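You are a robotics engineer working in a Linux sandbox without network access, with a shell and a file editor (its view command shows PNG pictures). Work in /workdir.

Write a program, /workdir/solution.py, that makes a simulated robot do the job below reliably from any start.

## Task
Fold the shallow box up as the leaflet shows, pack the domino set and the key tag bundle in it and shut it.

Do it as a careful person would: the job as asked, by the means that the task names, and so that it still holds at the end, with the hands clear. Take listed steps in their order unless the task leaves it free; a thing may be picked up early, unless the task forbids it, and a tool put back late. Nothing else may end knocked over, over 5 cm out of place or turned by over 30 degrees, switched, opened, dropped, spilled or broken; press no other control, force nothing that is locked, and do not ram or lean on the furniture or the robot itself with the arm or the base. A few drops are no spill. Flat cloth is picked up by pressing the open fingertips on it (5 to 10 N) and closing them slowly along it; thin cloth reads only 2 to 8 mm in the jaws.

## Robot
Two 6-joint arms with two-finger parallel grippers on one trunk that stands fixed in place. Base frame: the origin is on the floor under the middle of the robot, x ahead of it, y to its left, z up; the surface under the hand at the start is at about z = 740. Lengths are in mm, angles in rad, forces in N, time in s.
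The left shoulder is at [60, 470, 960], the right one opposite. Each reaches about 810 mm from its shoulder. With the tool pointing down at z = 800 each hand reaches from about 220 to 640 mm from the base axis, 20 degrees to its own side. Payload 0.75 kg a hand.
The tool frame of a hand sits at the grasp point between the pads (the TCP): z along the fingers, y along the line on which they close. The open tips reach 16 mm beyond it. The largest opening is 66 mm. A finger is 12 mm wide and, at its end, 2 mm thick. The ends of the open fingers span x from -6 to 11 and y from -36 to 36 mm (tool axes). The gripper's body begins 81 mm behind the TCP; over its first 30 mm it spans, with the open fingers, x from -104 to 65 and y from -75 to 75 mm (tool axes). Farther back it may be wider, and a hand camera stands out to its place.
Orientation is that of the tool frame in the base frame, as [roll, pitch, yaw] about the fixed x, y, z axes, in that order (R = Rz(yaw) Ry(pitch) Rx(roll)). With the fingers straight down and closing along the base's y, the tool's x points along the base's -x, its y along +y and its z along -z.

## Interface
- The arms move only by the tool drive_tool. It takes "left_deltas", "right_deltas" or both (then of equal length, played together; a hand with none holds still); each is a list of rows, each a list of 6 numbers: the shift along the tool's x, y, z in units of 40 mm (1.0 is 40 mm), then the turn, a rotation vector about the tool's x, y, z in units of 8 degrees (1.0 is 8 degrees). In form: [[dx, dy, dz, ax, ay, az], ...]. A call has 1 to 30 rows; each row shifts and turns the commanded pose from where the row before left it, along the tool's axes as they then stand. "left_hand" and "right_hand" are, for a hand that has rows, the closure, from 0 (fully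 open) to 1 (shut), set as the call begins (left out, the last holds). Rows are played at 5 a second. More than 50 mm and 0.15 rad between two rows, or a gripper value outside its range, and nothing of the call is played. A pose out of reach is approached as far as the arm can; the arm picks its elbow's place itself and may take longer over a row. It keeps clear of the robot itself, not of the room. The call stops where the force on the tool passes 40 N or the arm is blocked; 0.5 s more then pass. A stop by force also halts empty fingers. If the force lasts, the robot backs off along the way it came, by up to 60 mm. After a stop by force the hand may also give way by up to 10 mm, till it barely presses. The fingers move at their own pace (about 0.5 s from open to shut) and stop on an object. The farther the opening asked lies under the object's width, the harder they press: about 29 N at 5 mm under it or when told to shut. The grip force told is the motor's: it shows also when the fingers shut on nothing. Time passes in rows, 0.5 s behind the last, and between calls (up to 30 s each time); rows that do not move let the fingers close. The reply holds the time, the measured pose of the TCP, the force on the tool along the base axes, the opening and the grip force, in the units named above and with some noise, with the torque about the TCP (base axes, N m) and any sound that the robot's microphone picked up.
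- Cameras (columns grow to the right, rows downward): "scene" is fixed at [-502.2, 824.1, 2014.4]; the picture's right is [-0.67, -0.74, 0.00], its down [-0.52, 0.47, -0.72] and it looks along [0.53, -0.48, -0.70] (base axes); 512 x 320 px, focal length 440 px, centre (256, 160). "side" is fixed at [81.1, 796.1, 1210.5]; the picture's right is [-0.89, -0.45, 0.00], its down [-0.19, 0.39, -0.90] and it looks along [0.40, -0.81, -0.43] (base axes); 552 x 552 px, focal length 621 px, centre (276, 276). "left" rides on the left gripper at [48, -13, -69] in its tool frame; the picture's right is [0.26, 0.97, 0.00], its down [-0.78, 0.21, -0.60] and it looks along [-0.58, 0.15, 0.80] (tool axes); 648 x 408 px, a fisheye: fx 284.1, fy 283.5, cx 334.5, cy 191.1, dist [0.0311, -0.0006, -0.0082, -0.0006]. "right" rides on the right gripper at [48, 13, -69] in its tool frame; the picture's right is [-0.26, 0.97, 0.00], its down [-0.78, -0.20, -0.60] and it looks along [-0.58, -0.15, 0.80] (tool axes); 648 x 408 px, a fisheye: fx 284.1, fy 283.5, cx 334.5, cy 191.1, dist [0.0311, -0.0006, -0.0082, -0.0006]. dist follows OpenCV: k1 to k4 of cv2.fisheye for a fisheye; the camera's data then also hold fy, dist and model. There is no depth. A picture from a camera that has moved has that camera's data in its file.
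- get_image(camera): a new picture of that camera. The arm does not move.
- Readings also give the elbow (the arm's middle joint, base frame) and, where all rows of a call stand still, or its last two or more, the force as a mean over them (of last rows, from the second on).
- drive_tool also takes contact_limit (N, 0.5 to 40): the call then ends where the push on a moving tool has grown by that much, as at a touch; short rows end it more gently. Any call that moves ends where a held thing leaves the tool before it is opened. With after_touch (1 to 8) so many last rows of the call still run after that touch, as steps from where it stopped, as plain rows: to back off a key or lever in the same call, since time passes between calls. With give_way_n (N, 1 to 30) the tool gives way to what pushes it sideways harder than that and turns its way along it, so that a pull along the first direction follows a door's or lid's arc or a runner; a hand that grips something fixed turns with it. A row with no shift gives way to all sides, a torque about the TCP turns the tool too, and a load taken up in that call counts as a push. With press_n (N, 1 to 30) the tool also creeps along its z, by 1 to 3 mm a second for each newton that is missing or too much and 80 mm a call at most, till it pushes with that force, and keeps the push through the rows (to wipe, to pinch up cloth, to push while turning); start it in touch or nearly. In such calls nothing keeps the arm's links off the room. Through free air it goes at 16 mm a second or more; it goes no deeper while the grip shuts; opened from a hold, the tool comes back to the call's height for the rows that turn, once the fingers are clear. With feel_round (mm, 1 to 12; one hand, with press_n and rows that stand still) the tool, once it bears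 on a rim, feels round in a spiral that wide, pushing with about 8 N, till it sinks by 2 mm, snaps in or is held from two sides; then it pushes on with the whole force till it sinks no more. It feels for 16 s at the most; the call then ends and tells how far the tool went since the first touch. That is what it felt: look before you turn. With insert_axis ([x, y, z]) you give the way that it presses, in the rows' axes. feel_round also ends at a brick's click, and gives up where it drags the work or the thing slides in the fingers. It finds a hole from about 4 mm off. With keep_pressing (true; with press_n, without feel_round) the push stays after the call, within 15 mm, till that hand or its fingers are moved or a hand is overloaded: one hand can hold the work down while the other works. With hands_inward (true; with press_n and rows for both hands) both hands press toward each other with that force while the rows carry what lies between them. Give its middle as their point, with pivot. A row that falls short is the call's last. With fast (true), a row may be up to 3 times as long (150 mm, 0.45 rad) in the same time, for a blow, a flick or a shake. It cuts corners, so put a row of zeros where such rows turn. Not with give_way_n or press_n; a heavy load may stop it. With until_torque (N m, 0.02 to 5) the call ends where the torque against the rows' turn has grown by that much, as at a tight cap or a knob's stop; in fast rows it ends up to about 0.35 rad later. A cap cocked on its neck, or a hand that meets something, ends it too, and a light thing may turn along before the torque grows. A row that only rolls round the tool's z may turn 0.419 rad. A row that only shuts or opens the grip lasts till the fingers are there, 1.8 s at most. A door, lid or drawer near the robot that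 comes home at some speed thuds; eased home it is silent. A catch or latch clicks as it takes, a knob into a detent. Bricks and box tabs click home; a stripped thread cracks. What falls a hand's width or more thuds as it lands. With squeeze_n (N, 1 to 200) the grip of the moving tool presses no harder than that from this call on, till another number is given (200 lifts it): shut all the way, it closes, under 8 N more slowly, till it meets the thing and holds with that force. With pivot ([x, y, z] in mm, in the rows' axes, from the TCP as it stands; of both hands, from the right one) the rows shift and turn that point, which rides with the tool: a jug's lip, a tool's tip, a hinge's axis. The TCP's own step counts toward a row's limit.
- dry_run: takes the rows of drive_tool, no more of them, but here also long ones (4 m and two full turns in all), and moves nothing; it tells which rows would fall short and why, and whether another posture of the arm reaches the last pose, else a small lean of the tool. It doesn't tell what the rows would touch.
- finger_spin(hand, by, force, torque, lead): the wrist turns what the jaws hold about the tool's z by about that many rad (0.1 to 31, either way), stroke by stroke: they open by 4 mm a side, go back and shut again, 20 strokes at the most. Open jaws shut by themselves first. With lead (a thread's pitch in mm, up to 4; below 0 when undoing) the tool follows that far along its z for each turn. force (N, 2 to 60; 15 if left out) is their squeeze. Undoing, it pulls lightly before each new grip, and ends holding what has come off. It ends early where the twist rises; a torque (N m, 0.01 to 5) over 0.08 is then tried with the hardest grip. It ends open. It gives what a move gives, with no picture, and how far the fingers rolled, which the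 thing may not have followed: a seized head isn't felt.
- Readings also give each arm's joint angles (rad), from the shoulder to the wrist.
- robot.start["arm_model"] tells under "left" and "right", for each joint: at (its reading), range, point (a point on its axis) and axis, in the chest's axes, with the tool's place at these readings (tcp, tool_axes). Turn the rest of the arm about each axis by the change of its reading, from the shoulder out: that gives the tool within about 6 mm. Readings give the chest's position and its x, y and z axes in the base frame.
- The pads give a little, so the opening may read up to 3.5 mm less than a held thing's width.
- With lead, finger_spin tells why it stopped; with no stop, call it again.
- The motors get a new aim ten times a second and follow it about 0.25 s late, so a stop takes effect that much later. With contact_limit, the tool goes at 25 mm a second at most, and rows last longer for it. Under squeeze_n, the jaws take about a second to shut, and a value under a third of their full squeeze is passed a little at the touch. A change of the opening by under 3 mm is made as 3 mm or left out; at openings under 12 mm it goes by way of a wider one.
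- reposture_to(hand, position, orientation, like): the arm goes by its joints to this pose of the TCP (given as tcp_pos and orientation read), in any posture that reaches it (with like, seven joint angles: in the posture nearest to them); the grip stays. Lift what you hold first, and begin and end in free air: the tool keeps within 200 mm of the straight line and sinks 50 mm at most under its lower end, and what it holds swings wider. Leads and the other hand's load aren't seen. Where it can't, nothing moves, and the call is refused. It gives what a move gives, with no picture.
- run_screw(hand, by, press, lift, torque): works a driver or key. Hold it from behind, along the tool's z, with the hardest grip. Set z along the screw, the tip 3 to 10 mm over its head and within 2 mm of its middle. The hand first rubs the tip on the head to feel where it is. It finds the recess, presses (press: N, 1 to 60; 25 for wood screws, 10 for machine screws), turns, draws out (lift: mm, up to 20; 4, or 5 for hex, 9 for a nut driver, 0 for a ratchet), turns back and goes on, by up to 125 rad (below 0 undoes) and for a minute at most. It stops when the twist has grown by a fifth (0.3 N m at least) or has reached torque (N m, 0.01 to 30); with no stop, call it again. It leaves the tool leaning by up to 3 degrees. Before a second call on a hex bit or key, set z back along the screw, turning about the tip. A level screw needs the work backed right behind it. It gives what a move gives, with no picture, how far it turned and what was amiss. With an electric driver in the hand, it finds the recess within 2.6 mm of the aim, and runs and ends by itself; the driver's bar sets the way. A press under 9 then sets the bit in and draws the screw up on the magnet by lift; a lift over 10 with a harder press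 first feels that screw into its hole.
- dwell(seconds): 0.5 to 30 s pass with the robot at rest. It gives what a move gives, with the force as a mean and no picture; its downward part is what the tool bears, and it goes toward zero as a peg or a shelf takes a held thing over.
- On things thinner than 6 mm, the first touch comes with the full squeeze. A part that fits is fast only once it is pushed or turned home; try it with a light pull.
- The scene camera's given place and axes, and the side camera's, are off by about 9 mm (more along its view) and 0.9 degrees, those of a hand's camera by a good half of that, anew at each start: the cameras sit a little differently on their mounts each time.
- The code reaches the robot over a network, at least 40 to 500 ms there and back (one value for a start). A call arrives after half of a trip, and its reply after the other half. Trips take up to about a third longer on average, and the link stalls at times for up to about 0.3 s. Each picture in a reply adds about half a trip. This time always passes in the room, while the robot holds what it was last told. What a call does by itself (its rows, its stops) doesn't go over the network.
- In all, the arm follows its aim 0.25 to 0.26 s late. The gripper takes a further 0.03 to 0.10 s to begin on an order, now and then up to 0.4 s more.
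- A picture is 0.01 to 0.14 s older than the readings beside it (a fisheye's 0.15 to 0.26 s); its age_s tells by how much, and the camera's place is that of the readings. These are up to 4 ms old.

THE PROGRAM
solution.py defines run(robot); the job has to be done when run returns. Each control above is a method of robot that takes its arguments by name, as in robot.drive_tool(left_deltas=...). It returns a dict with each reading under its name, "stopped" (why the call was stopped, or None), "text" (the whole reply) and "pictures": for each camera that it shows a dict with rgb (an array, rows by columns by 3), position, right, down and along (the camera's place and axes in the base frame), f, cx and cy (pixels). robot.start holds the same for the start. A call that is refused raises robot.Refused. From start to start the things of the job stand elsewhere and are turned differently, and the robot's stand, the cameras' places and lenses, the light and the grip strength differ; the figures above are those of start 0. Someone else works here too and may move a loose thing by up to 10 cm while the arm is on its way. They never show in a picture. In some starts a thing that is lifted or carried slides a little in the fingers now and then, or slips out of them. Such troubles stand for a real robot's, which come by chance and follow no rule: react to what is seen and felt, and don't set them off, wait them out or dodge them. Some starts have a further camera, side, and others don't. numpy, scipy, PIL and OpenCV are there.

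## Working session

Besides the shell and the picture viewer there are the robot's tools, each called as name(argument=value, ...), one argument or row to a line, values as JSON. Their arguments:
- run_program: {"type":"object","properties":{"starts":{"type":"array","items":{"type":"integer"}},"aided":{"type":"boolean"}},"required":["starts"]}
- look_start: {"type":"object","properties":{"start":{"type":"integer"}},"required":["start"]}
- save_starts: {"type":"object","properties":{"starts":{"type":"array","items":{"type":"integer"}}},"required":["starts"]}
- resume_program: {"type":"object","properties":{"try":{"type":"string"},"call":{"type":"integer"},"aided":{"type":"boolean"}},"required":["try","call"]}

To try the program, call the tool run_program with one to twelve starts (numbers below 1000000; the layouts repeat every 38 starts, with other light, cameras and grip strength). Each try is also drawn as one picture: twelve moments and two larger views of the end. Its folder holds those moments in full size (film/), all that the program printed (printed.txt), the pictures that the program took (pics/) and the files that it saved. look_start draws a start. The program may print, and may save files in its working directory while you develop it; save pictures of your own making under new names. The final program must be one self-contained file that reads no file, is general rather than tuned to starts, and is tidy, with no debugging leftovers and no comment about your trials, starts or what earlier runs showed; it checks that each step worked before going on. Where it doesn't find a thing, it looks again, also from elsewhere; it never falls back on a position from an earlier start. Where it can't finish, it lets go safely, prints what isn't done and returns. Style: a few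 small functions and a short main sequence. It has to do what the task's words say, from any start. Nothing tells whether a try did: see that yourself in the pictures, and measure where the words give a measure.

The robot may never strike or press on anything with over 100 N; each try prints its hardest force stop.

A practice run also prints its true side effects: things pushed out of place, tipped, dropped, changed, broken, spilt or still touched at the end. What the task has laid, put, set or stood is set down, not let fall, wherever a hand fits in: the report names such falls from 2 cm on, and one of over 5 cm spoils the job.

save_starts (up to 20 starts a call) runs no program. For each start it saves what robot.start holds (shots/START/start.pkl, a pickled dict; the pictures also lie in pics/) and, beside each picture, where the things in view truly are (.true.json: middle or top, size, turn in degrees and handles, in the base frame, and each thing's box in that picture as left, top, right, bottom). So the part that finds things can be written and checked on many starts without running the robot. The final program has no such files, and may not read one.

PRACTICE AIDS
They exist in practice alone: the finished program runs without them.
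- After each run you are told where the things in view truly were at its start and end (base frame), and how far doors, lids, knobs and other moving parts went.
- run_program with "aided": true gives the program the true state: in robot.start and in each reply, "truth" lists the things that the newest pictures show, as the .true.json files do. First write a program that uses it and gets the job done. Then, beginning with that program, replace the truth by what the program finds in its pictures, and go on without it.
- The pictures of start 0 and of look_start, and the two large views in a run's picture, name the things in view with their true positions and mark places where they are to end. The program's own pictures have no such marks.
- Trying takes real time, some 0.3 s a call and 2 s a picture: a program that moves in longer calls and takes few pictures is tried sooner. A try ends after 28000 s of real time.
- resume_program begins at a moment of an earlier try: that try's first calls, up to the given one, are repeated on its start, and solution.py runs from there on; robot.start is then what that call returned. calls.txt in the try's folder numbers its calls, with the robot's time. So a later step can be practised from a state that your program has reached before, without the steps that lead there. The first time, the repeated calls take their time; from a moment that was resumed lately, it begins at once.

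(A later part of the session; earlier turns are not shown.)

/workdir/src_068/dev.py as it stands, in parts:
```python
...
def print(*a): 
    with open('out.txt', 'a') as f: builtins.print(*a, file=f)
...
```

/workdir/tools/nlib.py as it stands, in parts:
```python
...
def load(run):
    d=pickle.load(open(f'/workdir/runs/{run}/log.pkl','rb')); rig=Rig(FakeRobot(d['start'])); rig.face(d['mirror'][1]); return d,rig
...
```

```bash
cd /workdir; cat src/vision.py
```

```text
# ---------------------------------------------------------------- the box

CARD = 3.0
THINGS = {'domino set': (110, 45, 26), 'key tag bundle': (100, 40, 25)}
Panel = namedtuple('Panel', 'parent crease outward corners')


def blank():
    """The panels of the flat blank, parents first. Paired ones carry the sign of their u."""
    def whole(*half):
        return [*half, *((-u, v) for u, v in reversed(half))]
    panels = {
        'base': Panel(None, (0, 0), V, whole((76.5, -81.6), (76.5, 81.6))),
        'front': Panel('base', (0, -81.6), -V, whole((77.7, -131.5), (77.7, -81.6))),
        'top': Panel('front', (0, -131.5), -V, whole((73.7, -138.4), (73.7, -131.5))),
        'inner': Panel('top', (0, -138.4), -V, whole((25, -185.5), (28, -188.7), (55, -188.7), (58, -185.5),
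                                                     (70.5, -185.5), (73.5, -138.4))),
        'back': Panel('base', (0, 81.6), V, whole((75.5, 81.6), (75.5, 131.8))),
        'lid': Panel('back', (0, 131.8), V, whole((72, 131.8), (72, 284.6))),
        'flap': Panel('lid', (0, 284.6), V, whole((67.5, 284.6), (54, 325)))}
    for s in (1, -1):
        def half(*corners):
            return [(s * u, v) for u, v in corners][::s]
        panels['side', s] = Panel('base', (76.5 * s, 0), s * U, half(
            (76.5, -78.2), (126.3, -78.2), (126.3, 78.2), (76.5, 78.2)))
        panels['front ear', s] = Panel(('side', s), (0, -78.2), -V, half(
            (79, -137.3), (114, -137.3), (124.5, -117), (124.5, -78.2), (79, -78.2)))
        panels['back ear', s] = Panel(('side', s), (0, 78.2), V, half(
            (79, 78.2), (124.5, 78.2), (124.5, 116), (115, 135.6), (79, 135.6)))
        panels['wing', s] = Panel('lid', (72 * s, 0), s * U, half(
            (72, 138.5), (80, 141), (88, 146), (94, 152), (104, 167), (113.3, 183), (113.3, 261), (72, 277)))
    return panels


def rim(corners):
    """Points along an outline on the card's two faces, and the outward direction at each."""
    points, normals = [], []
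    for a, b in zip(np.array(corners, float), np.roll(corners, -1, 0)):
        length = np.linalg.norm(b - a)
        for d in np.arange(2.5, length - 2, 4):
            points.append([[*a + (b - a) * d / length, z] for z in (0, CARD)])
            normals.append([(b - a)[1] / length, (a - b)[0] / length, 0])
    return np.array(points), np.array(normals)


PANELS = blank()
RIMS = {name: rim(panel.corners) for name, panel in PANELS.items()}


class Box(Frame):
    """Where the box lies and how far each of its creases is folded."""

    def __init__(self, *pose):
        super().__init__(*pose)
        self.angles, self.loose = dict.fromkeys(PANELS, 0.0), set()      # loose creases have been broken

    def placements(self):
        placed = {None: (self.axes, self.world(np.zeros(3)))}
        for name, panel in PANELS.items():
            (R, t), crease = placed[panel.parent], vec(*panel.crease, CARD / 2)
            fold = R @ turn((panel.outward[1], -panel.outward[0], 0), self.angles[name])
            placed[name] = fold, t + (R - fold) @ crease
        return [(name, *placed[name]) for name in PANELS]

    def edges(self):
        """Points on the panels' edges, with the directions outward and along the edge."""
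        parts = [(RIMS[name][0] @ R.T + t, RIMS[name][1] @ R.T, np.cross(Z, RIMS[name][1]) @ R.T)
                 for name, R, t in self.placements()]
        return [np.concatenate(part) for part in zip(*parts)]

    def silhouette(self, eye, grid):
        """The part of the table that the box hides from an eye."""
        mask = np.zeros(grid.shape, np.uint8)
        for name, R, t in self.placements():
            corners = np.array([(u, v, z) for u, v in PANELS[name].corners for z in (0, CARD)]) @ R.T + t
            cv2.fillConvexPoly(mask, cv2.convexHull(np.int32(grid.pixels(corners, eye) * 16)), 1, shift=4)
        return mask


# ---------------------------------------------------------------- seeing

class Grid:
    """A map of the table: rows along x, columns along y."""

    def __init__(self, centre, half, cell):
        self.corner, self.cell = np.subtract(centre[:2], half), cell
        self.shape = tuple(int(2 * h / cell) + 1 for h in half)

    def points(self, height=0):
        xy = np.moveaxis(np.indices(self.shape), 0, -1) * self.cell + self.corner
        return np.dstack([xy, np.full(self.shape, TABLE + height)])

    def pixels(self, points, eye):
        """Column and row of the places that lie behind the points, seen from the eye."""
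        scale = (eye[2] - TABLE) / np.maximum(eye[2] - points[..., 2:], 10)
        return ((eye[:2] + (points[..., :2] - eye[:2]) * scale - self.corner) / self.cell)[..., ::-1]


ROOM = Grid((500, 0), (340, 700), 4)


class View:
    """A hand camera's picture. Its pixels are sorted by their colour relative to the blue table's."""

    def __init__(self, arm, joints, picture):
        self.arm, self.joints, self.lens = arm, joints, picture
        rgb = cv2.GaussianBlur(picture['rgb'].astype(np.float32), (0, 0), 0.8) + 4
        log = np.log(rgb)
        colour = np.dstack([log[..., 0] - log[..., 1], log[..., 1] - log[..., 2], log.max(2)])
        blue = (log[..., 2] - log[..., 0] > 0.2) & (rgb.max(2) > 70)
        check(blue.sum() > 2000, 'the table is not in view')
        red, yellow, light = np.moveaxis(colour - np.median(colour[blue], 0), 2, 0)
        self.table = (red + yellow < 0.3) & (light > -0.9)
        self.card = (red + yellow > 0.74) & (red < 0.8) & (light > -1.0)
        self.colours = {'domino set': (yellow > 0.57) & (red < 0.6) & (light > -0.6),
                        'key tag bundle': (red > 0.9) & (light > -0.8)}
        self.warmth = rgb[..., 0] - rgb[..., 2]

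    @classmethod
    def take(cls, arm):
        arm.rig.wait(0.5)
        return cls(arm, arm.joints, arm.rig.robot.get_image(camera=arm.name)['pictures'][arm.name])

    @property
    def camera(self):
        return self.arm.camera(self.joints)

    def sample(self, image, points, camera=None):
        """What an image of this view holds at an array of points in the room."""
        (eye, axes), lens = camera or self.camera, self.lens
        x, y, z = np.moveaxis((points - eye) @ axes, -1, 0)
        r = np.hypot(x, y) + 1e-9
        angle = np.minimum(np.arctan2(r, z), 1.4)
        scale = angle * np.polyval([*lens['dist'][::-1], 1], angle ** 2) / r
        return cv2.remap(np.float32(image), np.float32(lens['f'] * x * scale + lens['cx']),
                         np.float32(lens['fy'] * y * scale + lens['cy']), cv2.INTER_LINEAR)

    def table_outline(self, grid):
        solid = cv2.erode(np.uint8(self.sample(self.table, grid.points()) > 0.9), np.ones((3, 3)), iterations=2)
        return cv2.fillConvexPoly(solid, cv2.convexHull(cv2.findNonZero(solid)), 1) if solid.any() else solid

    def evidence(self, grid):
        """A map with 1 where card shows within the table's outline, -1 where the table shows, else 0."""
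        table, card = (self.sample(image, grid.points()) for image in (self.table, self.card))
        return card * (self.table_outline(grid) | self.arm.rig.over_table(grid.points())) - table

    def search(self, box, shift, swing, step=4):
        """Put the box where its silhouette agrees best with the picture, within a shift and swing of its place."""
        evidence, found = cv2.copyMakeBorder(self.evidence(ROOM), 85, 85, 85, 85, cv2.BORDER_CONSTANT), []
        near = np.uint8(np.linalg.norm(ROOM.points()[..., :2] - box.pose[:2], axis=2) < shift)
        for box.pose[2] in box.pose[2] + np.arange(-swing, swing + 1, step):
            shape = box.silhouette(self.camera[0], Grid(box.pose, (340, 340), ROOM.cell))
            _, score, _, at = cv2.minMaxLoc(cv2.matchTemplate(evidence, np.float32(shape), cv2.TM_CCORR), near)
            found.append((score, *ROOM.corner + vec(*at[::-1]) * ROOM.cell, box.pose[2]))
        box.pose = vec(*max(found)[1:])

    def scan(self, box, name, before):
        """Set a crease back from its expected angle towards its former one, if that agrees better with the picture."""
        grid, expected, scores = Grid(box.pose, (260, 380), 2), box.angles[name], {}
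        evidence = self.evidence(grid)
        for angle in np.linspace(before, expected, 12):
            box.angles[name] = angle
            scores[angle] = (box.silhouette(self.camera[0], grid) * evidence).sum() - 0.6 * abs(angle - expected)
        box.angles[name] = max(scores, key=scores.get)

    def fit(self, box, changed):
        """Fit the box's place and angles to its outline. Tells whether they agree."""
        names = [name for name in PANELS if name in changed or box.angles[name]]

        def residuals(x):
            box.pose = x[:3]
            box.angles.update(zip(names, x[3:]))
            return misses(box.edges()[0][index], planes, camera)
        x = prior = np.r_[box.pose, [box.angles[name] for name in names]]
        camera, spread = self.camera, np.r_[30, 30, 10, [12 if name in changed else 1.5 for name in names]]
        for reach in (14, 8, 4, 3):
            index, planes, share = self.match(box, reach)
            x = robust_fit(residuals, x, spread, reach / 4, prior)
            residuals(x)
        return share > 0.75 and len(planes) > 50

    def find(self, name, floor=0):
        """The place of a thing to be packed, its u along its length, or None; and whether all of it shows."""
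        (length, width, height), grid = THINGS[name], Grid((500, 0), (280, 680), 2)
        levels = (height,) if name == 'key tag bundle' else (2, height)
        mask = np.all([self.sample(self.colours[name], grid.points(floor + z)) > 0.5 for z in levels], 0)
        mask = cv2.morphologyEx(np.uint8(mask), cv2.MORPH_CLOSE, np.ones((5, 5))) * self.table_outline(grid)
        mask = cv2.morphologyEx(mask, cv2.MORPH_OPEN, np.ones((7, 7)))
        points = grid.points()[..., :2]
        middle = points.reshape(-1, 2)[cv2.GaussianBlur(np.float32(mask), (0, 0), 15).argmax()]
        points = points[(mask > 0) & (np.linalg.norm(points - middle, axis=2) < 90)]
        if len(points) < 120:
            return None, False
        centre, sides, yaw = cv2.minAreaRect(np.float32(points))
        whole = abs(max(sides) + 2 - length) < 8 and abs(min(sides) + 2 - width) < 10
        return Frame(*centre, (yaw + 90 * (sides[0] > sides[1])) % 180 - 90, floor), whole

    def match(self, box, reach, camera=None):
        """Find the box's outline against the table, up to reach mm from where it should be.

        Gives the edge points found, the plane of sight that each lies in (camera axes) and the share found."""
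        eye, axes = camera or self.camera
        points, outward, along = box.edges()
        normals = unit(np.cross(points[:, 0] - eye, along))
        normals *= np.sign((normals * outward).sum(1, keepdims=True))
        face = ((points[:, 1] - points[:, 0]) * normals).sum(1) > 0
        points, grid = points[np.arange(len(face)), face * 1], Grid(box.pose, (400, 400), 1)
        column, row = np.clip(np.rint(grid.pixels(points + 3 * normals, eye)), 0, 800).astype(int).T
        index = np.flatnonzero(box.silhouette(eye, grid)[row, column] == 0)
        steps = np.arange(-reach - 3, reach + 3.1, 0.5)
        lines = points[index, None] + normals[index, None] * steps[:, None]
        card, table, warmth = (self.sample(image, lines, (eye, axes)) for image in (self.card, self.table, self.warmth))
        drop = (warmth[:, 4:-8] - warmth[:, 8:-4]) * (card[:, :-12] > 0.5) * (table[:, 12:] > 0.5)
        seen = drop.max(1) > 4
        wrong = (table.min(1) > 0.5) | (card.min(1) > 0.5) & self.arm.rig.over_table(lines[:, -1])
        rays = lines[np.arange(len(index)), drop.argmax(1) + 6] - eye
        planes = unit(np.cross(rays, along[index])) * 200 / np.linalg.norm(rays, axis=1, keepdims=True)
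        return (index[seen], face[index][seen] * 1), planes[seen] @ axes, seen.sum() / max((seen | wrong).sum(), 1)


def misses(points, planes, camera):
    """How far points lie off their planes of sight, as if seen from 200 mm."""
    return ((points - camera[0]) @ camera[1] * planes).sum(1)


def robust_fit(residuals, x, spread, scale, prior=None):
    """Gauss-Newton with Cauchy weights; x is drawn towards the prior by its spread."""
    prior = x if prior is None else prior
    for _ in range(4):
        r = residuals(x)
        J = np.array([residuals(x + d) - r for d in np.eye(len(x)) * 0.01]).T * 100
        weighted = J.T * 0.1 / (1 + (r / scale) ** 2)
        x = x - np.linalg.solve(weighted @ J + np.diag(spread ** -2.0), weighted @ r + (x - prior) / spread ** 2)
    return x


def align(view, box):
    """Match the flat blank in a view whose camera is not calibrated yet."""
    box, x = Box(*box.pose), np.zeros(6)
    view.search(box, 70, 12)
    points, (eye, axes) = box.edges()[0], view.camera

    def camera(x):
        return eye + x[:3], turn(x[3:]) @ axes
    for reach in (20, 12, 8, 5, 3, 3):
        index, planes, share = view.match(box, reach, camera(x))
        x = robust_fit(lambda x: misses(points[index], planes, camera(x)), x, vec(30, 30, 10, 5, 5, 5), reach / 4, 0 * x)
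    return (view, index, planes) if share > 0.8 and len(planes) > 80 else None


def calibrate(rig, box, matches):
    """Fit both arms' errors and the blank's place to all matches. Gives each view's typical miss."""
    def residuals(x):
        box.pose, rig.front.errors, rig.back.errors = x[:3], x[3:18], x[18:]
        points = box.edges()[0]
        return [misses(points[index], planes, view.camera) for view, index, planes in matches]
    x = prior = np.r_[box.pose, np.zeros(30)]
    spread = np.r_[50, 50, 10, ([1, 1, 1, 2, 2, 3] + [4] * 3 + [0.5] * 3 + [1.5] * 3) * 2]
    for scale in (20, 5, 1.5):
        x = robust_fit(lambda x: np.concatenate(residuals(x)), x, spread, scale, prior)
    return np.array([np.median(abs(r)) for r in residuals(x)])
```

```bash
cd /workdir; cat src/look.py; cat src/dev.py; cat tools/build.sh tools/out.sh tools/brief.sh; ls tools; ls runs | tail -20
```

```text
# ---------------------------------------------------------------- finding things

WORLD, GRASP = Frame(), tool(0, 10)


def rest(*arms):
    """Take hands out of the way, each high over its own end of the table."""
    for arm in arms:
        way = WORLD.way((310, 400 * arm.side, 250), tool(), tip())
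        if np.linalg.norm(arm.target(way.at) - way.p) > 1:
            arm.rise(120)
            arm.jump(way)


def vantage(arm, target, R, distance):
    """The hand's place from which its camera sees a point clear of the fingers."""
    return Way(target - R @ (distance * vec(-0.3, 0.1 * arm.side, 0.95)), R, arm.mount[0], np.zeros(3))


def look_from(arm, way):
    arm.jump(way)
    return View.take(arm)


def find_blank(rig):
    """Find the blank roughly, and mirror the world if its lid lies on the right."""
    for arm in rig.arms:
        arm.go(grip=0, squeeze=200)
        rest(arm)
    for side, y in ((0, -40), (1, 40), (0, -200), (1, 200)):
        arm, box = rig.arms[side], Box(450, 0, 0)
        view = look_from(arm, WORLD.way((290, y, 290), tool(), tip()))
        rest(arm)
        view.search(box, 400, 180)
        if align(view, box):
            if abs(box.pose[2]) > 90:
                rig.face(-rig.mirror[1])
                box.pose = vec(box.pose[0], -box.pose[1], (-box.pose[2]) % 360 - 180)
            return box
    raise Failed('the blank was not found')


def survey(rig):
    """Calibrate both arms and their cameras on the flat blank, and map the table."""
    postures = ((0, 0, 0), (0, 35, -90), (-80, 0, 0), (-80, 35, 90), (0, 35, 90), (40, 40, 20), (90, 35, 0),
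                (90, 0, 0), (90, 25, 180), (165, 20, 0))
    for distance in (250, 280, 230):
        box, matches, rig.views = find_blank(rig), [], []
        for arm in rig.arms:
            s, target = -arm.side, box.world((0, 70 + 160 * arm.side, 0))
            target[0] = np.clip(target[0], 400, 440)
            ways = [vantage(arm, target, tool(s * yaw, tilt, s * towards), distance) for yaw, tilt, towards in postures]
            views = [look_from(arm, way) for way in ways if arm.reaches(way)]
            matches += filter(None, (align(view, box) for view in views))
            rest(arm)
            rig.views += [*views, View.take(arm)]
        if matches:
            calibrate(rig, box, matches)
            matches = [(view, *match[:2]) for view in rig.views if len((match := view.match(box, 6))[1]) > 30]
        if all(sum(view.arm is arm for view, _, _ in matches) >= 6 for arm in rig.arms):
            if calibrate(rig, box, matches).max() < 1.2:
                rig.edge = ROOM.points()[(table_map(rig).sum(1) > 60).argmax(), 0, 0]
                for arm in rig.arms:
                    arm.resync()
                return box
    raise Failed('the cameras could not be calibrated on the blank')


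def table_map(rig):
    return np.any([view.sample(view.table, ROOM.points()) > 0.9 for view in rig.views], 0)


def locate(arm, box, *guesses):
    """Measure where the box lies. Each guess names creases that have been worked, and the angles that they may have."""
    pose, before = box.pose, dict(box.angles)
    v = -50 if arm is arm.rig.front else 235
    for u, shift, z in ((-60, 0, 140), (-70, 40, 220), (-30, -30, 180)):
        arm.hover(Frame(*pose).way((u, v + shift * arm.side, 0), tool(), tip()), OPEN, z)
        view = View.take(arm)
        for moved, guess in product((False, True), guesses or [{}]):
            box.pose, box.angles = pose.copy(), {**before, **guess}
            if moved:
                view.search(box, 130, 40)
            for name in guess if len(guesses) == 1 else ():
                view.scan(box, name, before[name])
            if view.fit(box, guess):
                return
    box.pose, box.angles = pose, before
    raise Failed('the box was not found as expected')


def arm_for(rig, place):
    return rig.arms[int(place.pose[1] > 0)]


def grasp_tool(arm, place):
    """The hand's orientation for taking a thing across its width, leaning outward if the thing lies far off."""
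    heading = np.degrees(np.arctan2(*(place.world(0 * Z) - arm.shoulder)[1::-1])) - place.pose[2]
    choices = [turn(turn(Z, heading) @ -V, tilt) @ GRASP for tilt in range(0, 41, 4)]
    return next((R for R in choices if all(arm.reaches(place.way(z * Z, R, tip())) for z in (12, 110))), choices[-1])


def look_down(arm, place, height):
    """Look at a place between the open fingers."""
    way = place.way((22 - 0.39 * height) * U, grasp_tool(arm, place), tip())
    arm.hover(way, OPEN, height)
    return View.take(arm)


def find_thing(rig, box, name):
    """Look for a thing where it was last seen, then all over the table. The hand ends up over it."""
    spots = [Frame(x, y * side) for x, y in ((460, 380), (600, 330), (580, 500), (430, 180)) for side in (-1, 1)]
    for place in filter(None, [rig.things.get(name), *spots]):
        for height in (230, 110, 110, 150, 110)[place not in spots:]:
            arm, last = arm_for(rig, place), place
            u, v, _ = box.local(place.world(0 * Z))
            place, whole = look_down(arm, place, height).find(name, CARD * (abs(u) < 110 and -80 < v < 285))
            if not place or arm_for(rig, place) is not arm:
                break
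            if whole and height < 200 and np.linalg.norm((place.pose - last.pose)[:2]) < 25:
                rig.things[name] = place
                return place
        rest(arm)
    raise Failed(f'the {name} was not found')



# ================================================================ DEV HARNESS (not in the final program)
import os, pickle, time, traceback
np.set_printoptions(suppress=True, linewidth=220, formatter={'float': lambda v: f'{v:.1f}'.rstrip('0').rstrip('.')})
I = lambda v: str(np.round(v).astype(int).tolist()).replace(' ', '')
AB = lambda n: ''.join(w[0] for w in n.split()[2:]).upper() if n != 'shallow box lid' else 'lid'
import builtins
def print(*a): 
    with open('out.txt', 'a') as f: builtins.print(*a, file=f)
class Spy:
    def __init__(s, robot): s.r = robot; s.start = robot.start; s.Refused = robot.Refused; s.log = []; s.n = 0; s.truth = robot.start.get('truth'); s.rig = None
    def __getattr__(s, name):
        def f(**k):
            s.n += 1
            try: r = getattr(s.r, name)(**k)
            except s.r.Refused as e: print(s.n, 'REFUSED', name, str(e)[:150]); s.n -= 1; raise
            e = dict(n=s.n, f=name, r={a: b for a, b in r.items() if a not in ('arm_model', 'pictures')})
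            if name == 'get_image':
                e['pic'] = r['pictures'][k['camera']]; e['cam'] = k['camera']; s.truth = r.get('truth')
            else:
                if r['stopped']: print(s.n, 'STOP', r['stopped'][8:70])
                if 'out of reach' in r['text']: print(s.n, 'SHORT', r['text'][-200:])
                for l in r['text'].split('\n'):
                    if l.startswith('heard'): print(s.n, l)
            if s.rig: e['arms'] = {a.name: dict(goal=a.goal, at=a.at, push=a.push, errors=a.errors, side=a.side, sent=a.sent, slack=a.slack, aim=a.aim) for a in s.rig.arms}
            if STATE.get('box'): e['box'] = (STATE['box'].pose.copy(), dict(STATE['box'].angles))
            s.log.append(e); return r
        return f
STATE = {}
def truth_text(short=False):
    spy = STATE['spy']; T = spy.truth
    if not T: return ''
    m = spy.rig.mirror[1]; b = [t for t in T if t['name'] == 'shallow box']; out = ''
    if b and STATE.get('box'):
        p = vec(b[0]['centre'][0], b[0]['centre'][1] * m, b[0]['yaw'] if m > 0 else 180 - b[0]['yaw']); d = STATE['box'].pose - p; d[2] = (d[2] + 180) % 360 - 180
        out = f"d{d - STATE.setdefault('bias', d)}" if not short else ''
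    seen = STATE.setdefault('seen', {}); new = {AB(t['name']): round(t['now']) for t in T if 'now' in t}
    new = {k: v for k, v in sorted(new.items()) if abs(v - seen.get(k, 0)) > 1.5}; seen.update(new)
    return out + ' ' + ' '.join(f'{k}{v}' for k, v in new.items())
def trace(t):
    with open('out.txt', 'a') as f: f.write(t + ' ')
def dbg(tag, *arms, cam=None):
    spy = STATE.get('spy')
    if not spy: return
    spy.get_image(camera=cam or ('side' if 'side' in spy.start0['pictures'] else 'scene')); spy.log[-1]['tag'] = tag; box = STATE.get('box') or Box()
    print(spy.n, tag, *[f"{a.name[0]}{I(box.local(a.where()))} e{I(box.local(a.where()) - box.local(a.goal[0] + a.goal[1] @ a.at))} F{I(a.force @ box.axes)} w{a.width:.0f}" for a in arms], truth_text(True))
SN = lambda n: n if isinstance(n, str) else ''.join(w[0] for w in n[0].split()) + '+-'[n[1] < 0]
_locate, _calibrate = locate, calibrate
def locate(arm, box, *g):
    STATE['box'] = box; expect = g[0] if g else {}
    try: _locate(arm, box, *g)
    finally:
        if 'spy' in STATE and (expect or np.abs(box.pose - STATE.get('last', 0)).max() > 2): STATE['last'] = box.pose.copy(); print(STATE['spy'].n, 'at', box.pose, *[f'{SN(n)}={box.angles[n]:.0f}' for n in expect], '|', truth_text())
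def calibrate(rig, box, matches):
    e = _calibrate(rig, box, matches); STATE['box'] = box
    print('cal', len(matches), 'of', len(rig.views) - 2, 'miss', round(np.median(e), 2), round(e.max(), 2), box.pose, rig.front.errors[:6], rig.back.errors[:6]); return e
def save_state(i, rig, box, spy):
    arms = [{k: v for k, v in a.__dict__.items() if k != 'rig'} for a in rig.arms]
    views = [(v.arm.side, v.joints, v.lens) for v in rig.views] if i <= 1 else []
    rest = {k: v for k, v in rig.__dict__.items() if k not in ('robot', 'front', 'back', 'arms', 'views', 'things')}
    pickle.dump(dict(i=i, arms=arms, views=views, rig=rest, things={k: (*v.pose, v.height - TABLE) for k, v in rig.things.items()}, box=box.__dict__, bias=STATE.get('bias', 0), start0=spy.start0), open(f'state{spy.n}.pkl', 'wb'))
def load_state(d, n, spy):
    S = pickle.load(open(f'/workdir/runs/{d}/state{n}.pkl', 'rb')); spy.start = spy.start0 = S['start0']; spy.n = n; rig = Rig(spy); rig.__dict__.update(S['rig'])
    for a, v in zip(rig.arms, S['arms']): a.__dict__.update(v)
    rig.views = [View(rig.arms[int(s > 0)], j, l) for s, j, l in S['views']]; rig.things = {k: Frame(*v) for k, v in S['things'].items()}
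    box = STATE['box'] = Box(); box.__dict__.update(S['box']); STATE['bias'] = S['bias']; return S['i'], rig, box
def which(prefix, now):
    if not isinstance(prefix, str): return prefix
    import glob; best = []
    for f in glob.glob(f'/workdir/runs/{prefix}_start*/state*.pkl'):
        r = pickle.load(open(f, 'rb'))['rig']['reading']
        best.append((sum(abs(np.subtract(r[k], now[k])).sum() for k in ('left_joint angles', 'right_joint angles')) + abs(r['t'] - now['t']) / 300, f.split('/')[-2], int(f.split('state')[-1][:-4])))
    print('resume', min(best)); return min(best)[1:]
def run(robot):
    spy = STATE['spy'] = Spy(robot); spy.start0 = robot.start; first, box = 0, None
    if DEV.get('resume'): first, rig, box = load_state(*which(DEV['resume'], robot.start), spy)
    else: rig = Rig(spy)
    spy.rig = rig; t0 = time.time()
    try:
        if box is None: box = attempt(rig, survey, tries=2); print('edge', rig.edge, 'flip', rig.mirror[1]); truth_text()
        if DEV.get('exp'): experiment(rig, box); return
        for i, (_, step, *a) in list(enumerate(STEPS))[first:]:
            save_state(i, rig, box, spy)
            if i == DEV.get('stop'): break
            if i in DEV.get('skip', ()): continue
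            print('==', i, step.__name__, *map(SN, [x if not isinstance(x, int) else str(x) for x in a]), spy.n); attempt(rig, step, box, *a, tries=DEV.get('tries', 3))
        else: rest(*rig.arms); print('ALL DONE')
    except Failed as e: print('FAILED', spy.n, e); dbg('failed', *rig.arms) if STATE.get('box') else 0
    except Exception: print(traceback.format_exc()[-700:])
    finally: pickle.dump(dict(log=spy.log, start=spy.start0, mirror=rig.mirror), open('log.pkl', 'wb')); print('real', round(time.time() - t0)); builtins.print(''.join(open('out.txt').readlines()[-3:])[-250:])
#!/bin/bash
# tools/build.sh            -> final program;  tools/build.sh "dict(...)" -> with harness
cd /workdir
if [ -z "$1" ]; then cat src/core.py src/vision.py src/look.py src/skills.py src/main.py | grep -Ev '^ *(dbg|trace)\(' > solution.py
else (cat src/core.py src/vision.py src/look.py src/skills.py src/main.py; echo "DEV = $1"; cat src/dev.py src/exp.py) > solution.py; fi
python -c "import ast;ast.parse(open('solution.py').read())"
#!/bin/bash
# tools/out.sh NNN [from-pattern] [to-pattern]
for d in /workdir/runs/$1_start*; do echo "#### ${d##*/}"; sed -n "/${2:-.}/,/${3:-^real}/p" $d/out.txt | cut -c1-250 | sed 's/ | d\[[^]]*\]//; s/ \+/ /g'; done
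#!/bin/bash
# only the trouble in a run
for d in /workdir/runs/$1_start*; do echo "#### ${d##*/}"; grep -E "${2:-RETRY|FAILED|Error|REFUSED|SHORT|ALL DONE|force on|blocked}" $d/out.txt | cut -c1-${3:-210} | sed 's/ | d\[[^]]*\]//; s/ \+/ /g'; done
brief.sh
build.sh
calib1.py
calib2.py
calib3.py
calib4.py
colour.py
extent.py
fitbody.py
fr.py
geom.py
lean.py
locs.py
ls_starts.py
nlib.py
offline.py
out.sh
plot.py
sag.py
sheet.py
span.py
templ.py
templ2.py
tips.py
topview.py
trace.py
065_start1
065_start12
065_start16
065_start7
066_start1
067_start0
067_start12
067_start16
067_start7
068_start0
068_start12
068_start16
068_start7
069_start12
070_start1
070_start13
070_start22
070_start34
070_start7
070_start9
```

```bash
cd /workdir; for s in 1 7 9; do echo "### $s"; cat runs/070_start$s/out.txt | cut -c1-230 | sed 's/ | d\[[^]]*\]//; s/ \+/ /g' | head -60; done
```

```text
### 1
cal 16 of 16 miss 0.29 0.53 [441.9 -203.1 9.1] [-0.4 -0.6 0.9 0.7 -0.9 -0.3] [-0.8 -0.1 0 2.3 0.5 1.3]
cal 18 of 16 miss 0.32 0.52 [442 -203.2 9.1] [-0.4 -0.5 0.8 0.7 -1 -0.3] [-0.8 -0.1 0.1 2.3 0.5 1.2]
edge 256.0 flip 1.0
== 0 lay_ready domino set 62
71 domino set [520.5 -442.9 25.6] [1 1 1 1 1 1] 
== 1 lay_ready key tag bundle 73
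91 key tag bundle [575.6 278.3 -80.5] [0 1 0 1 0 1] 
101 grasp l[207,455,13] e[-1,0,1] F[-3,1,3] w40 
119 down l[97,625,13] e[-1,2,3] F[-4,0,9] w40 
== 2 loosen s+ 123
127 at [442.5 -202.6 8.9] 
[4,1] F14 [1,1] F16 [-3,2] F16 [-1,0] F12 154 at [420.5 -104.3 -0.9] 
[6,-2] F10 [6,-2] F20 [4,-5] F21 172 at [406.6 -95.9 -2.2] 
. . . . 9.5 9.5 b9.9 | . . . 4.2 4.0 3.0 1.1 -6.7 192 prise r[59,-56,2] e[-8,1,-1] F[4,0,26] w43 RS16
200 at [398.3 -92.4 -4.8] s+=17 
== 3 loosen s- 200
[1,-2] F8 [2,0] F14 229 at [408.1 -98.9 -0.2] 
233 STOP in row 4 (right hand): the force on the tool passed its limit 
234 RETRY stopped in row 4 (right hand): the force on the tool passed its limit at 43 N (the readings are from after the stop); the commanded pose is now the measured one r[-67,-58,9] e[0,0,6] F[-1,-1,6] w66 l[-99,498,249] e[1,-1,
. . . 6.4 3.4 b4.3 | . -4.0 -4.2 -7.8 258 prise r[-68,-63,4] e[4,-4,-3] F[-4,3,19] w42 
259 SHORT ints allow a turn about the tool's z of: [4.014, -2.094]
chest position: [-0.1, -0.1, 960.1]
chest axes: [[1.0, 0.0, 0.0001], [0.0, 1.0, 0.0], [-0.0001, 0.0, 1.0]]
stops so far: 1, the hardest at 43 N
266 at [415.4 -98.1 1.6] s-=9 
267 RETRY the flap slipped off the finger r[-67,-48,136] e[1,-1,-4] F[2,2,-2] w66 l[-90,501,250] e[1,0,0] F[1,1,0] w0 
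[2,2] F7 [1,2] F21 291 at [407.7 -101.8 0.6] 
. . . . 6.4 6.4 b6.4 | . . . 0.2 0.0 -0.6 -7.8 310 prise r[-65,-68,3] e[5,-7,-4] F[-6,3,18] w42 LS8
318 at [412.9 -100 3.7] s-=13 
319 RETRY the flap slipped off the finger r[-68,-49,136] e[0,-1,-4] F[2,2,-1] w66 l[-71,505,250] e[0,0,0] F[-1,-1,0] w0 
FAILED 322 the flap slipped off the finger
323 failed r[-120,-292,249] e[2,1,-1] F[2,1,0] w66 l[-71,505,250] e[0,0,0] F[0,0,0] w0 
real 312
### 7
cal 11 of 17 miss 0.21 0.24 [368.7 -82.1 -13.2] [-0.8 0.2 -0.4 2.9 0.4 2.1] [-0.1 -0.1 0.1 0.1 -0.7 -2.5]
cal 19 of 17 miss 0.27 0.85 [368.4 -82.1 -13] [-0.8 -0.2 -0.1 2.8 0.3 1.9] [0 0.4 -0.2 0.1 -0.6 -2.1]
edge 260.0 flip 1.0
== 0 lay_ready domino set 65
78 domino set [639.1 -297 -29.4] [1 1 1 1 1 1] 
== 1 lay_ready key tag bundle 80
124 key tag bundle [349.1 270.1 24.4] [0 0 0 0 0 0] 
134 grasp l[-98,338,12] e[0,-1,0] F[-1,-1,10] w40 
152 down l[-45,514,11] e[0,1,1] F[0,0,7] w40 
== 2 loosen s+ 156
160 at [367.6 -82.7 -13.2] 
[-2,-5] F6 [-3,-4] F18 [-3,-4] F22 [5,-6] F19 [2,-3] F18 [-1,0] F16 190 at [413.8 -96.9 -4.8] 
[-1,-1] F10 [0,1] F8 215 at [407.3 -100.8 -0.5] 
. . . . 5.4 5.4 b6.1 | . . 4.9 3.1 2.4 1.2 0.3 234 prise r[66,-56,2] e[-5,1,1] F[6,0,24] w50 RS48
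242 at [401.2 -98.5 -1.8] s+=21 RS20
== 3 loosen s- 242
[5,-3] F21 [1,-2] F20 262 at [414.9 -96.3 -1.5] 
. . . 7.7 7.9 b8.2 | . . 6.5 6.2 5.2 -0.7 279 prise r[-63,-65,1] e[5,-5,-3] F[-4,5,19] w49 LS7
287 at [416 -98.6 0.2] s-=12 
288 RETRY the flap slipped off the finger r[-61,-46,137] e[1,0,-3] F[2,3,-2] w66 l[-104,499,251] e[1,0,1] F[0,-1,0] w0 
[3,2] F8 [2,2] F19 [2,1] F22 313 at [405.2 -100.5 -0.5] 
. . . 7.0 7.2 b9.3 | . . 4.7 4.4 2.1 1.2 0.0 331 prise r[-65,-66,1] e[2,-4,-2] F[-6,4,22] w50 LS56
339 at [408.8 -101.8 2.7] s-=24 LS24
== 4 loosen inner 339
. . . . 7.2 7.4 b7.7 | . . 6.5 6.2 5.7 5.0 4.0 362 prise r[-6,-126,2] e[-4,4,-2] F[5,-7,25] w51 IW36 WT13
370 at [407.4 -93.7 0.5] inner=14 IW12 WT1
== 5 raise_flap s+ 370
149/17 160/12 387 swept r[32,-55,18] e[0,3,1] F[7,2,14] w0 RBE-78 RFE-78 RS161
393 at [406.9 -93 0] s+=97 fe+=-45 be+=-45 RBE-44 RS96
== 6 raise_flap s- 393
160/15 404 swept r[-30,-58,18] e[2,0,1] F[-7,-4,13] w0 LBE-77 LFE-77 LS160 RFE-44
410 at [408.7 -92.8 0.5] s-=94 fe-=-43 be-=-43 LBE-44 LFE-44 LS96
== 7 fold_front_ear 1 410
419 ear r[90,-110,24] e[0,1,1] F[1,0,2] w2 RFE-24
422 twisted r[58,-47,23] e[-1,-1,1] F[-4,-4,3] w2 RFE146 RS87
429 at [409 -91.6 0.1] s+=90 fe+=88 RFE87 RS89
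== 8 fold_front_ear -1 429
438 ear r[-90,-113,25] e[0,-2,1] F[0,1,2] w2 LFE-25
441 twisted r[-58,-44,24] e[2,2,1] F[3,3,-3] w2 LFE150 LS89
448 at [408.8 -91.9 0.2] s-=89 fe-=87 LFE89
== 9 roll_front 448
459 wall up r[-2,-58,84] e[-2,3,1] F[-2,-4,1] w20 FW90 IW31 RFE90 WT11
466 rolled r[-2,-62,45] e[-2,3,0] F[0,-1,6] w20 IW33 WT96
471 at [408.2 -93 0.1] front=53 top=61 inner=14 FW51 IW21 RFE87 WT55
== 10 lock_front 471
484 STOP in row 4 (right hand): the held thing left the tool; the comma
490 deep r[-2,-80,6] e[-2,3,-3] F[3,4,-2] w19 FW89 IW89 RFE90 WT79
492 pinched r[-2,-77,6] e[-2,2,-3] F[3,5,0] w8 IW109 WT71
493 heard: click, click
494 STOP in row 2 (right hand): the force on the tool passed its limit 
495 RETRY stopped in row 2 (right hand): the force on the tool passed its limit at 40 N (the readings are from after the stop); the commanded pose is now the measured one r[-2,-78,3] e[-2,0,-5] F[0,0,1] w20 l[1,65,2] e[1,2,1] F[0,
505 at [409 -63.3 0.3] 
523 deep r[15,-103,8] e[15,-20,-1] F[3,-7,3] w19 LFE91
525 pinched r[15,-98,8] e[15,-20,-1] F[5,-5,0] w9 
530 tucked 
537 pressed r[-7,-84,31] e[-7,-8,-20] F[-1,-1,0] w0 
543 at [417.7 -74.4 4.5] front=78 
544 RETRY the tabs are not in their slots r[-69,-34,136] e[2,0,-4] F[1,3,-1] w66 l[0,82,1] e[4,7,-1] F[-2,3,29] w0 
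571 deep r[4,-88,7] e[4,-5,-2] F[4,-2,-1] w18 IW96 WT83
573 pinched r[4,-85,7] e[4,-6,-2] F[5,2,-1] w8 
### 9
cal 13 of 17 miss 0.22 0.42 [395.1 -95.6 -31.4] [0.5 0.2 -0.3 -1.6 0.4 1.4] [0.4 -0.6 0.4 -1 0.6 -1.9]
cal 19 of 17 miss 0.22 0.45 [394.4 -96.4 -31.7] [0.5 0.1 -0.1 -1.5 0.3 1.6] [0.4 -0.9 0.6 -1.1 0.5 -2.1]
edge 260.0 flip -1.0
== 0 lay_ready domino set 65
79 domino set [440.7 309.7 -6.3] [0 0 0 0 0 0] 
89 grasp r[-174,370,13] e[0,0,1] F[-1,0,6] w44 
107 down r[-237,471,12] e[-1,1,2] F[-2,0,8] w44 
== 1 lay_ready key tag bundle 111
120 key tag bundle [577.7 -339.1 -67] [0 1 0 1 1 1] 
130 grasp l[284,-110,14] e[1,0,2] F[0,-1,0] w0 
131 RETRY the key tag bundle is not between the fingers l[284,-110,14] e[1,0,2] F[0,-1,0] w0 r[-332,379,249] e[1,1,-1] F[2,0,0] w51 
145 key tag bundle [514.6 -325.4 -67.9] [0 0 0 0 1 1] 
155 grasp l[222,-131,14] e[0,0,2] F[0,0,6] w40 
156 STOP in row 4 (left hand): the held thing left the tool; the comman
160 RETRY the key tag bundle has slipped out of the hand l[216,-262,89] e[0,0,0] F[2,2,-2] w0 r[-332,379,249] e[0,0,-1] F[2,0,1] w63 
169 key tag bundle [513.9 -320.6 -76.8] [0 0 0 0 1 1] 
179 grasp l[219,-126,13] e[0,2,1] F[-2,-1,4] w40 
197 down l[215,-262,12] e[0,0,2] F[-3,-2,10] w40 
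== 2 loosen s+ 201
205 at [393 -96.7 -31.6] 
[-1,-4] F7 [-1,-4] F18 [-1,-4] F24 [3,0] F15 [0,0] F17 234 at [417.2 -97.5 -17.9] 
[-2,-4] F8 [-2,-4] F13 [-2,-3] F19 [-2,3] F14 [-3,3] F12 [-2,2] F11 265 at [408.9 -101.2 -4.1] 
. . . . 7.7 7.9 b8.2 | . . . 6.6 6.1 -4.3 283 prise l[61,-58,0] e[-7,1,0] F[4,-3,19] w46 LS4
291 at [403.2 -97 -5.6] s+=4 
292 RETRY the flap slipped off the finger l[-52,-54,137] e[0,1,-3] F[2,2,-1] w66 r[-141,485,250] e[1,-1,0] F[0,0,-1] w0 
[-1,-3] F7 [-1,-2] F18 [3,0] F15 [1,0] F16 327 at [411.8 -99.3 -3.6] 
. . . . 8.2 8.2 b9.4 | . . . 6.1 5.9 4.9 2.0 0.8 347 prise l[62,-58,1] e[-5,2,2] F[8,1,25] w51 LS52
355 at [404.6 -94.7 -6] s+=22 LS22
== 3 loosen s- 355
[-1,-3] F7 [-1,-3] F11 [-1,-3] F22 [4,-2] F16 [1,1] F16 388 at [410.8 -101.2 -1.6] 
. . . . 9.1 9.1 b9.7 | . . 6.8 6.3 -1.3 405 prise l[-63,-64,1] e[3,-2,-2] F[-5,5,17] w48 
406 SHORT elbow: [33.8, -477.0, 1265.0]
left joints allow a turn about the tool's z of: [2.094, -4.014]
chest position: [-0.1, -0.1, 960.0]
chest axes: [[1.0, 0.0, 0.0001], [0.0, 1.0, 0.0], [-0.0001, 0.0, 1.0]]
413 at [414.3 -99.2 0] s-=-0 
414 RETRY the flap slipped off the finger l[-63,-50,136] e[1,0,-4] F[1,2,0] w66 r[-103,499,250] e[1,0,0] F[1,-1,0] w0 
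. . . . 7.9 4.5 b6.1 | . . 3.6 3.3 -4.9 439 prise l[-66,-63,1] e[5,-3,-2] F[-3,4,18] w45 
440 SHORT _elbow: [33.1, -476.9, 1265.0]
left joints allow a turn about the tool's z of: [1.92, -4.014]
chest position: [-0.1, -0.1, 960.0]
chest axes: [[1.0, 0.0, 0.0001], [0.0, 1.0, 0.0], [-0.0001, 0.0, 1.0]]
447 at [418.9 -97.2 2] s-=0 
448 RETRY the flap slipped off the finger l[-65,-49,137] e[1,1,-3] F[2,1,0] w66 r[-91,501,250] e[0,0,0] F[-1,0,0] w0 
[-1,1] F8 470 at [407.7 -101.5 1.3] 
. . . 6.3 6.6 b6.9 | . 3.8 3.6 -4.0 485 prise l[-66,-62,1] e[3,-2,-2] F[-6,5,19] w46 
486 SHORT _elbow: [31.9, -477.0, 1265.1]
left joints allow a turn about the tool's z of: [1.92, -4.014]
chest position: [-0.1, -0.1, 960.0]
chest axes: [[1.0, 0.0, 0.0001], [0.0, 1.0, 0.0], [-0.0001, 0.0, 1.0]]
493 at [411.2 -99.1 2.9] s-=2 
494 RETRY the flap slipped off the finger l[-64,-50,137] e[1,1,-3] F[1,1,-1] w66 r[-75,504,250] e[0,0,1] F[0,-1,0] w0 
FAILED 497 the flap slipped off the finger
498 failed l[-114,-294,250] e[3,1,0] F[2,1,0] w66 r[-75,504,250] e[0,0,0] F[0,0,0] w0 
real 450
```

```bash
cd /workdir; cat tools/trace.py tools/lean.py tools/nlib.py; python - <<'E'
import pickle
L=pickle.load(open('runs/070_start9/log.pkl','rb'))['log']
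for e in L:
    if e['n']==406: print(e['r']['text'][:700])
E
```

```text
# tools/trace.py run a b : readings of both hands in the box frame
exec(open('/workdir/tools/nlib.py').read())
d,rig=load(sys.argv[1]); I=lambda v:str(np.round(v).astype(int).tolist()).replace(' ','')
for e in d['log']:
    if int(sys.argv[2])<=e['n']<=int(sys.argv[3]) and e['f']!='get_image':
        rig.reading=e['r']; box=Box(*e['box'][0]); o=f"{e['n']} {e['f'][:5]}"
        for a in rig.arms:
            s=e['arms'][a.name]; a.errors=s['errors']; a.at=s['at']
            if len(sys.argv)>4 and a.name[0]!=sys.argv[4]: continue
            o+=f" | {a.name[0]}{I(box.local(a.where()))} e{I((a.where()-s['goal'][0]-s['goal'][1]@a.at)@box.axes)} F{I(a.force@box.axes)} ff{I(s['push']@box.axes)} w{a.width:.1f} g{e['r'][a.name+'_grip_force']:.0f}"
        print(o)
exec(open('/workdir/tools/nlib.py').read())
d,rig=load(sys.argv[1]); arm=[a for a in rig.arms if a.name[0]==sys.argv[2]][0]
for a,b,s in eval(sys.argv[3]):
  o=[]
  for e in d['log']:
    if a<=e['n']<=b and e['f']=='drive_tool':
        rig.reading=e['r']; st=e['arms'][arm.name]; arm.errors=st['errors']; box=Box(*e['box'][0]); R=arm.chain(arm.joints+arm.offsets)[1]; out=box.axes@s
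        i,u=(box.local(arm.where(finger(R,k*out,arm.width))) for k in (-1,1))
        o.append(f"{u[2]-i[2]:.1f}/{i[2]:.1f}/{arm.torque@np.cross(out,Z)/-arm.force[2]:.0f}")
  print(a,*o)
# offline access to the new program and its logs
import pickle, numpy as np, cv2, sys
src=''.join(open(f'/workdir/src/{n}.py').read() for n in ('core','vision','look','skills','main'))
exec(compile(src,'prog','exec'))
np.set_printoptions(suppress=True, linewidth=220, precision=2)
def dbg(*a,**k): pass
trace=dbg; I=lambda v:str(np.round(v).astype(int).tolist()).replace(' ','')
class FakeRobot:
    class Refused(Exception): pass
    def __init__(s,start): s.start=start
def load(run):
    d=pickle.load(open(f'/workdir/runs/{run}/log.pkl','rb')); rig=Rig(FakeRobot(d['start'])); rig.face(d['mirror'][1]); return d,rig
def views(d,rig):
    out=[]; last=d['start']
    for e in d['log']:
        if e['f']!='get_image': last=e['r']; continue
        if e['cam'] in('left','right'):
            arm=[a for a in rig.arms if a.name==e['cam']][0]
            v=View(arm,np.delete(last[arm.name+'_joint angles'],2),e['pic']); v.n=e['n']; v.e=e; out.append(v)
    return out
def project(v,P,camera=None):
    (eye,axes),lens=camera or v.camera,v.lens
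    x,y,z=np.moveaxis((P-eye)@axes,-1,0); r=np.hypot(x,y)+1e-9; a=np.minimum(np.arctan2(r,z),1.4); s=a*np.polyval([*lens['dist'][::-1],1],a**2)/r
    return np.stack([lens['f']*x*s+lens['cx'],lens['fy']*y*s+lens['cy']],-1)
def draw(v,box=None,camera=None,text=''):
    im=np.ascontiguousarray(v.lens['rgb'][...,::-1]).copy()
    if box is not None:
        for p in project(v,box.edges()[0][:,1],camera): cv2.circle(im,(int(p[0]*8),int(p[1]*8)),6,(0,0,255),-1,cv2.LINE_AA,3)
    cv2.putText(im,f'{v.n} {text}',(5,22),0,.7,(255,255,255),2); return im
def sheet(ims,path,cols=3,scale=1):
    ims=[cv2.resize(i,(int(648*scale),int(408*scale))) for i in ims]
    while len(ims)%cols: ims.append(ims[0]*0)
    cv2.imwrite(path,np.vstack([np.hstack(ims[i:i+cols]) for i in range(0,len(ims),cols)]))
t: 481.2
left_tcp_pos: [321.0, 157.1, 768.1]
left_orientation: [-2.831, 0.021, 1.576]
left_force: [-1.7, -0.1, 3.9]
left_mean force: [-1.45, 0.61, 4.57]
left_ft_torque: [0.02, -0.06, 0.02]
left_width: 58.9
left_grip_force: 0.0
left_joint angles: [0.764, 0.644, 0.0, 1.682, 0.265, 1.044, -0.965]
left_elbow: [225.2, 311.9, 1164.2]
left hand out of reach, approached as far as the arm can: row 1 (row 1: the arm can't take that pose from this posture; short by 0.0 mm and 0.052 rad)
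right_tcp_pos: [317.4, -396.9, 1005.8]
right_orientation: [3.124, -0.002, 3.096]
right_force: [-0.3, 0.7, 0.9]
right_mean force: [0.54, 0.16, -0.42]
right_ft_torque: [0.03, -0.03, -0.02]
right_width: 0.0
right_grip_forc
```

```bash
cd /workdir; python tools/trace.py 070_start9 394 408 l; python tools/trace.py 070_start9 334 348 l; python tools/lean.py 070_start9 l "[(394,405,-U),(334,347,U),(272,283,U),(474,485,-U)]"; python - <<'E'
import pickle,glob
for f in sorted(glob.glob('runs/070_start*/log.pkl')):
    L=pickle.load(open(f,'rb'))['log']
    for e in L:
        for l in e['r'].get('text','').split('\n'):
            if 'out of reach' in l: print(f[5:17],e['n'],l[:4],l[-75:])
E
```

```text
394 drive | l[-66,-62,3] e[-1,-2,-2] F[3,4,20] ff[0,0,-24] w64.2 g0
395 drive | l[-65,-62,3] e[0,-2,-1] F[3,0,20] ff[0,0,-24] w64.4 g0
396 drive | l[-66,-61,3] e[0,-2,-2] F[3,1,19] ff[0,0,-24] w64.4 g0
397 drive | l[-66,-62,2] e[0,-2,-2] F[1,0,21] ff[0,0,-24] w66.0 g1
398 drive | l[-68,-62,2] e[0,-4,-2] F[-2,-4,27] ff[0,0,-24] w58.9 g9
399 drive | l[-68,-61,3] e[0,-3,-2] F[-1,-2,18] ff[0,0,-24] w58.9 g5
400 drive | l[-67,-61,3] e[0,0,-1] F[3,4,12] ff[0,0,-24] w59.1 g5
401 drive | l[-68,-61,3] e[-1,0,0] F[2,0,20] ff[0,0,-24] w56.8 g0
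402 drive | l[-69,-61,3] e[-2,0,0] F[-9,1,23] ff[6,0,-24] w56.6 g6
403 drive | l[-68,-61,3] e[-1,0,0] F[-9,-1,23] ff[6,0,-24] w56.1 g12
404 drive | l[-63,-64,1] e[3,-2,-2] F[-5,5,17] ff[6,0,-24] w48.5 g0
406 drive | l[-65,-62,3] e[2,-1,1] F[-2,0,4] ff[6,0,-24] w58.9 g0
407 drive | l[-66,-62,3] e[0,0,0] F[-3,-2,10] ff[0,0,-8] w58.7 g0
408 drive | l[-68,-67,82] e[-3,-5,2] F[0,-1,-3] ff[0,0,0] w59.6 g0
334 drive | l[66,-60,3] e[0,0,-1] F[1,2,15] ff[0,0,-24] w65.1 g0
335 drive | l[67,-60,3] e[0,0,0] F[1,2,16] ff[0,0,-24] w65.1 g0
336 drive | l[67,-60,2] e[0,-1,0] F[4,3,16] ff[0,0,-24] w65.5 g0
337 drive | l[68,-60,3] e[1,-2,1] F[4,3,16] ff[0,0,-24] w58.0 g9
338 drive | l[68,-60,2] e[0,-2,1] F[-1,0,17] ff[0,0,-24] w58.0 g5
339 drive | l[68,-60,3] e[1,0,2] F[5,5,19] ff[0,0,-24] w58.0 g5
340 drive | l[67,-61,2] e[0,0,2] F[-2,-1,24] ff[0,0,-24] w58.2 g5
341 drive | l[69,-60,2] e[1,0,2] F[-4,-1,22] ff[0,0,-24] w56.6 g1
342 drive | l[67,-61,2] e[0,0,2] F[9,1,17] ff[-5,0,-24] w55.9 g6
343 drive | l[66,-60,2] e[-1,0,2] F[8,0,18] ff[-5,0,-24] w55.7 g12
344 drive | l[66,-60,2] e[-2,1,3] F[7,0,21] ff[-5,0,-24] w54.7 g10
345 drive | l[63,-59,1] e[-4,1,2] F[9,1,19] ff[-5,0,-24] w51.8 g8
346 drive | l[62,-58,1] e[-5,2,2] F[8,1,25] ff[-5,0,-24] w50.6 g5
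348 drive | l[63,-58,2] e[-4,2,3] F[5,-3,33] ff[-5,0,-24] w54.1 g0
394 -3.9/3.2/-24 -3.4/3.1/-29 -3.0/2.8/-4 -2.3/2.5/35 -2.0/2.2/26 -1.9/2.6/35 -2.7/2.7/19 -3.0/2.8/-21 -1.8/2.7/27 3.1/3.0/29 14.2/2.5/20
334 -3.2/2.5/-29 -3.0/3.0/-25 -2.4/2.4/38 -2.0/2.5/33 -1.9/2.2/25 -1.9/2.7/24 -2.6/2.0/24 -2.8/2.1/-19 -2.1/1.8/28 2.7/2.1/28 16.4/3.0/28 26.5/2.9/15 34.3/3.5/8
272 -3.4/3.3/-28 -2.9/3.0/-27 -2.4/2.7/40 -1.8/2.7/34 -1.8/2.7/28 -2.4/2.6/18 -2.5/2.9/19 -2.8/2.7/-11 -2.4/2.5/33 2.6/2.4/30 13.1/2.3/21
474 -5.2/4.6/-31 -4.9/4.3/-29 -4.0/3.6/-28 -3.6/3.3/-28 -3.0/2.7/7 -2.4/2.7/29 -2.4/2.7/32 -3.0/2.8/-10 -1.9/2.0/25 2.9/2.2/27 13.5/2.8/20
070_start1/l 259 righ  arm can't take that pose from this posture; short by 0.0 mm and 0.052 rad)
070_start22/ 545 left e arm can't take that pose from this posture; short by 0.0 mm and 0.07 rad)
070_start7/l 707 left  arm can't take that pose from this posture; short by 0.0 mm and 0.052 rad)
070_start9/l 406 left  arm can't take that pose from this posture; short by 0.0 mm and 0.052 rad)
070_start9/l 440 left  arm can't take that pose from this posture; short by 0.0 mm and 0.052 rad)
070_start9/l 486 left  arm can't take that pose from this posture; short by 0.0 mm and 0.052 rad)
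```

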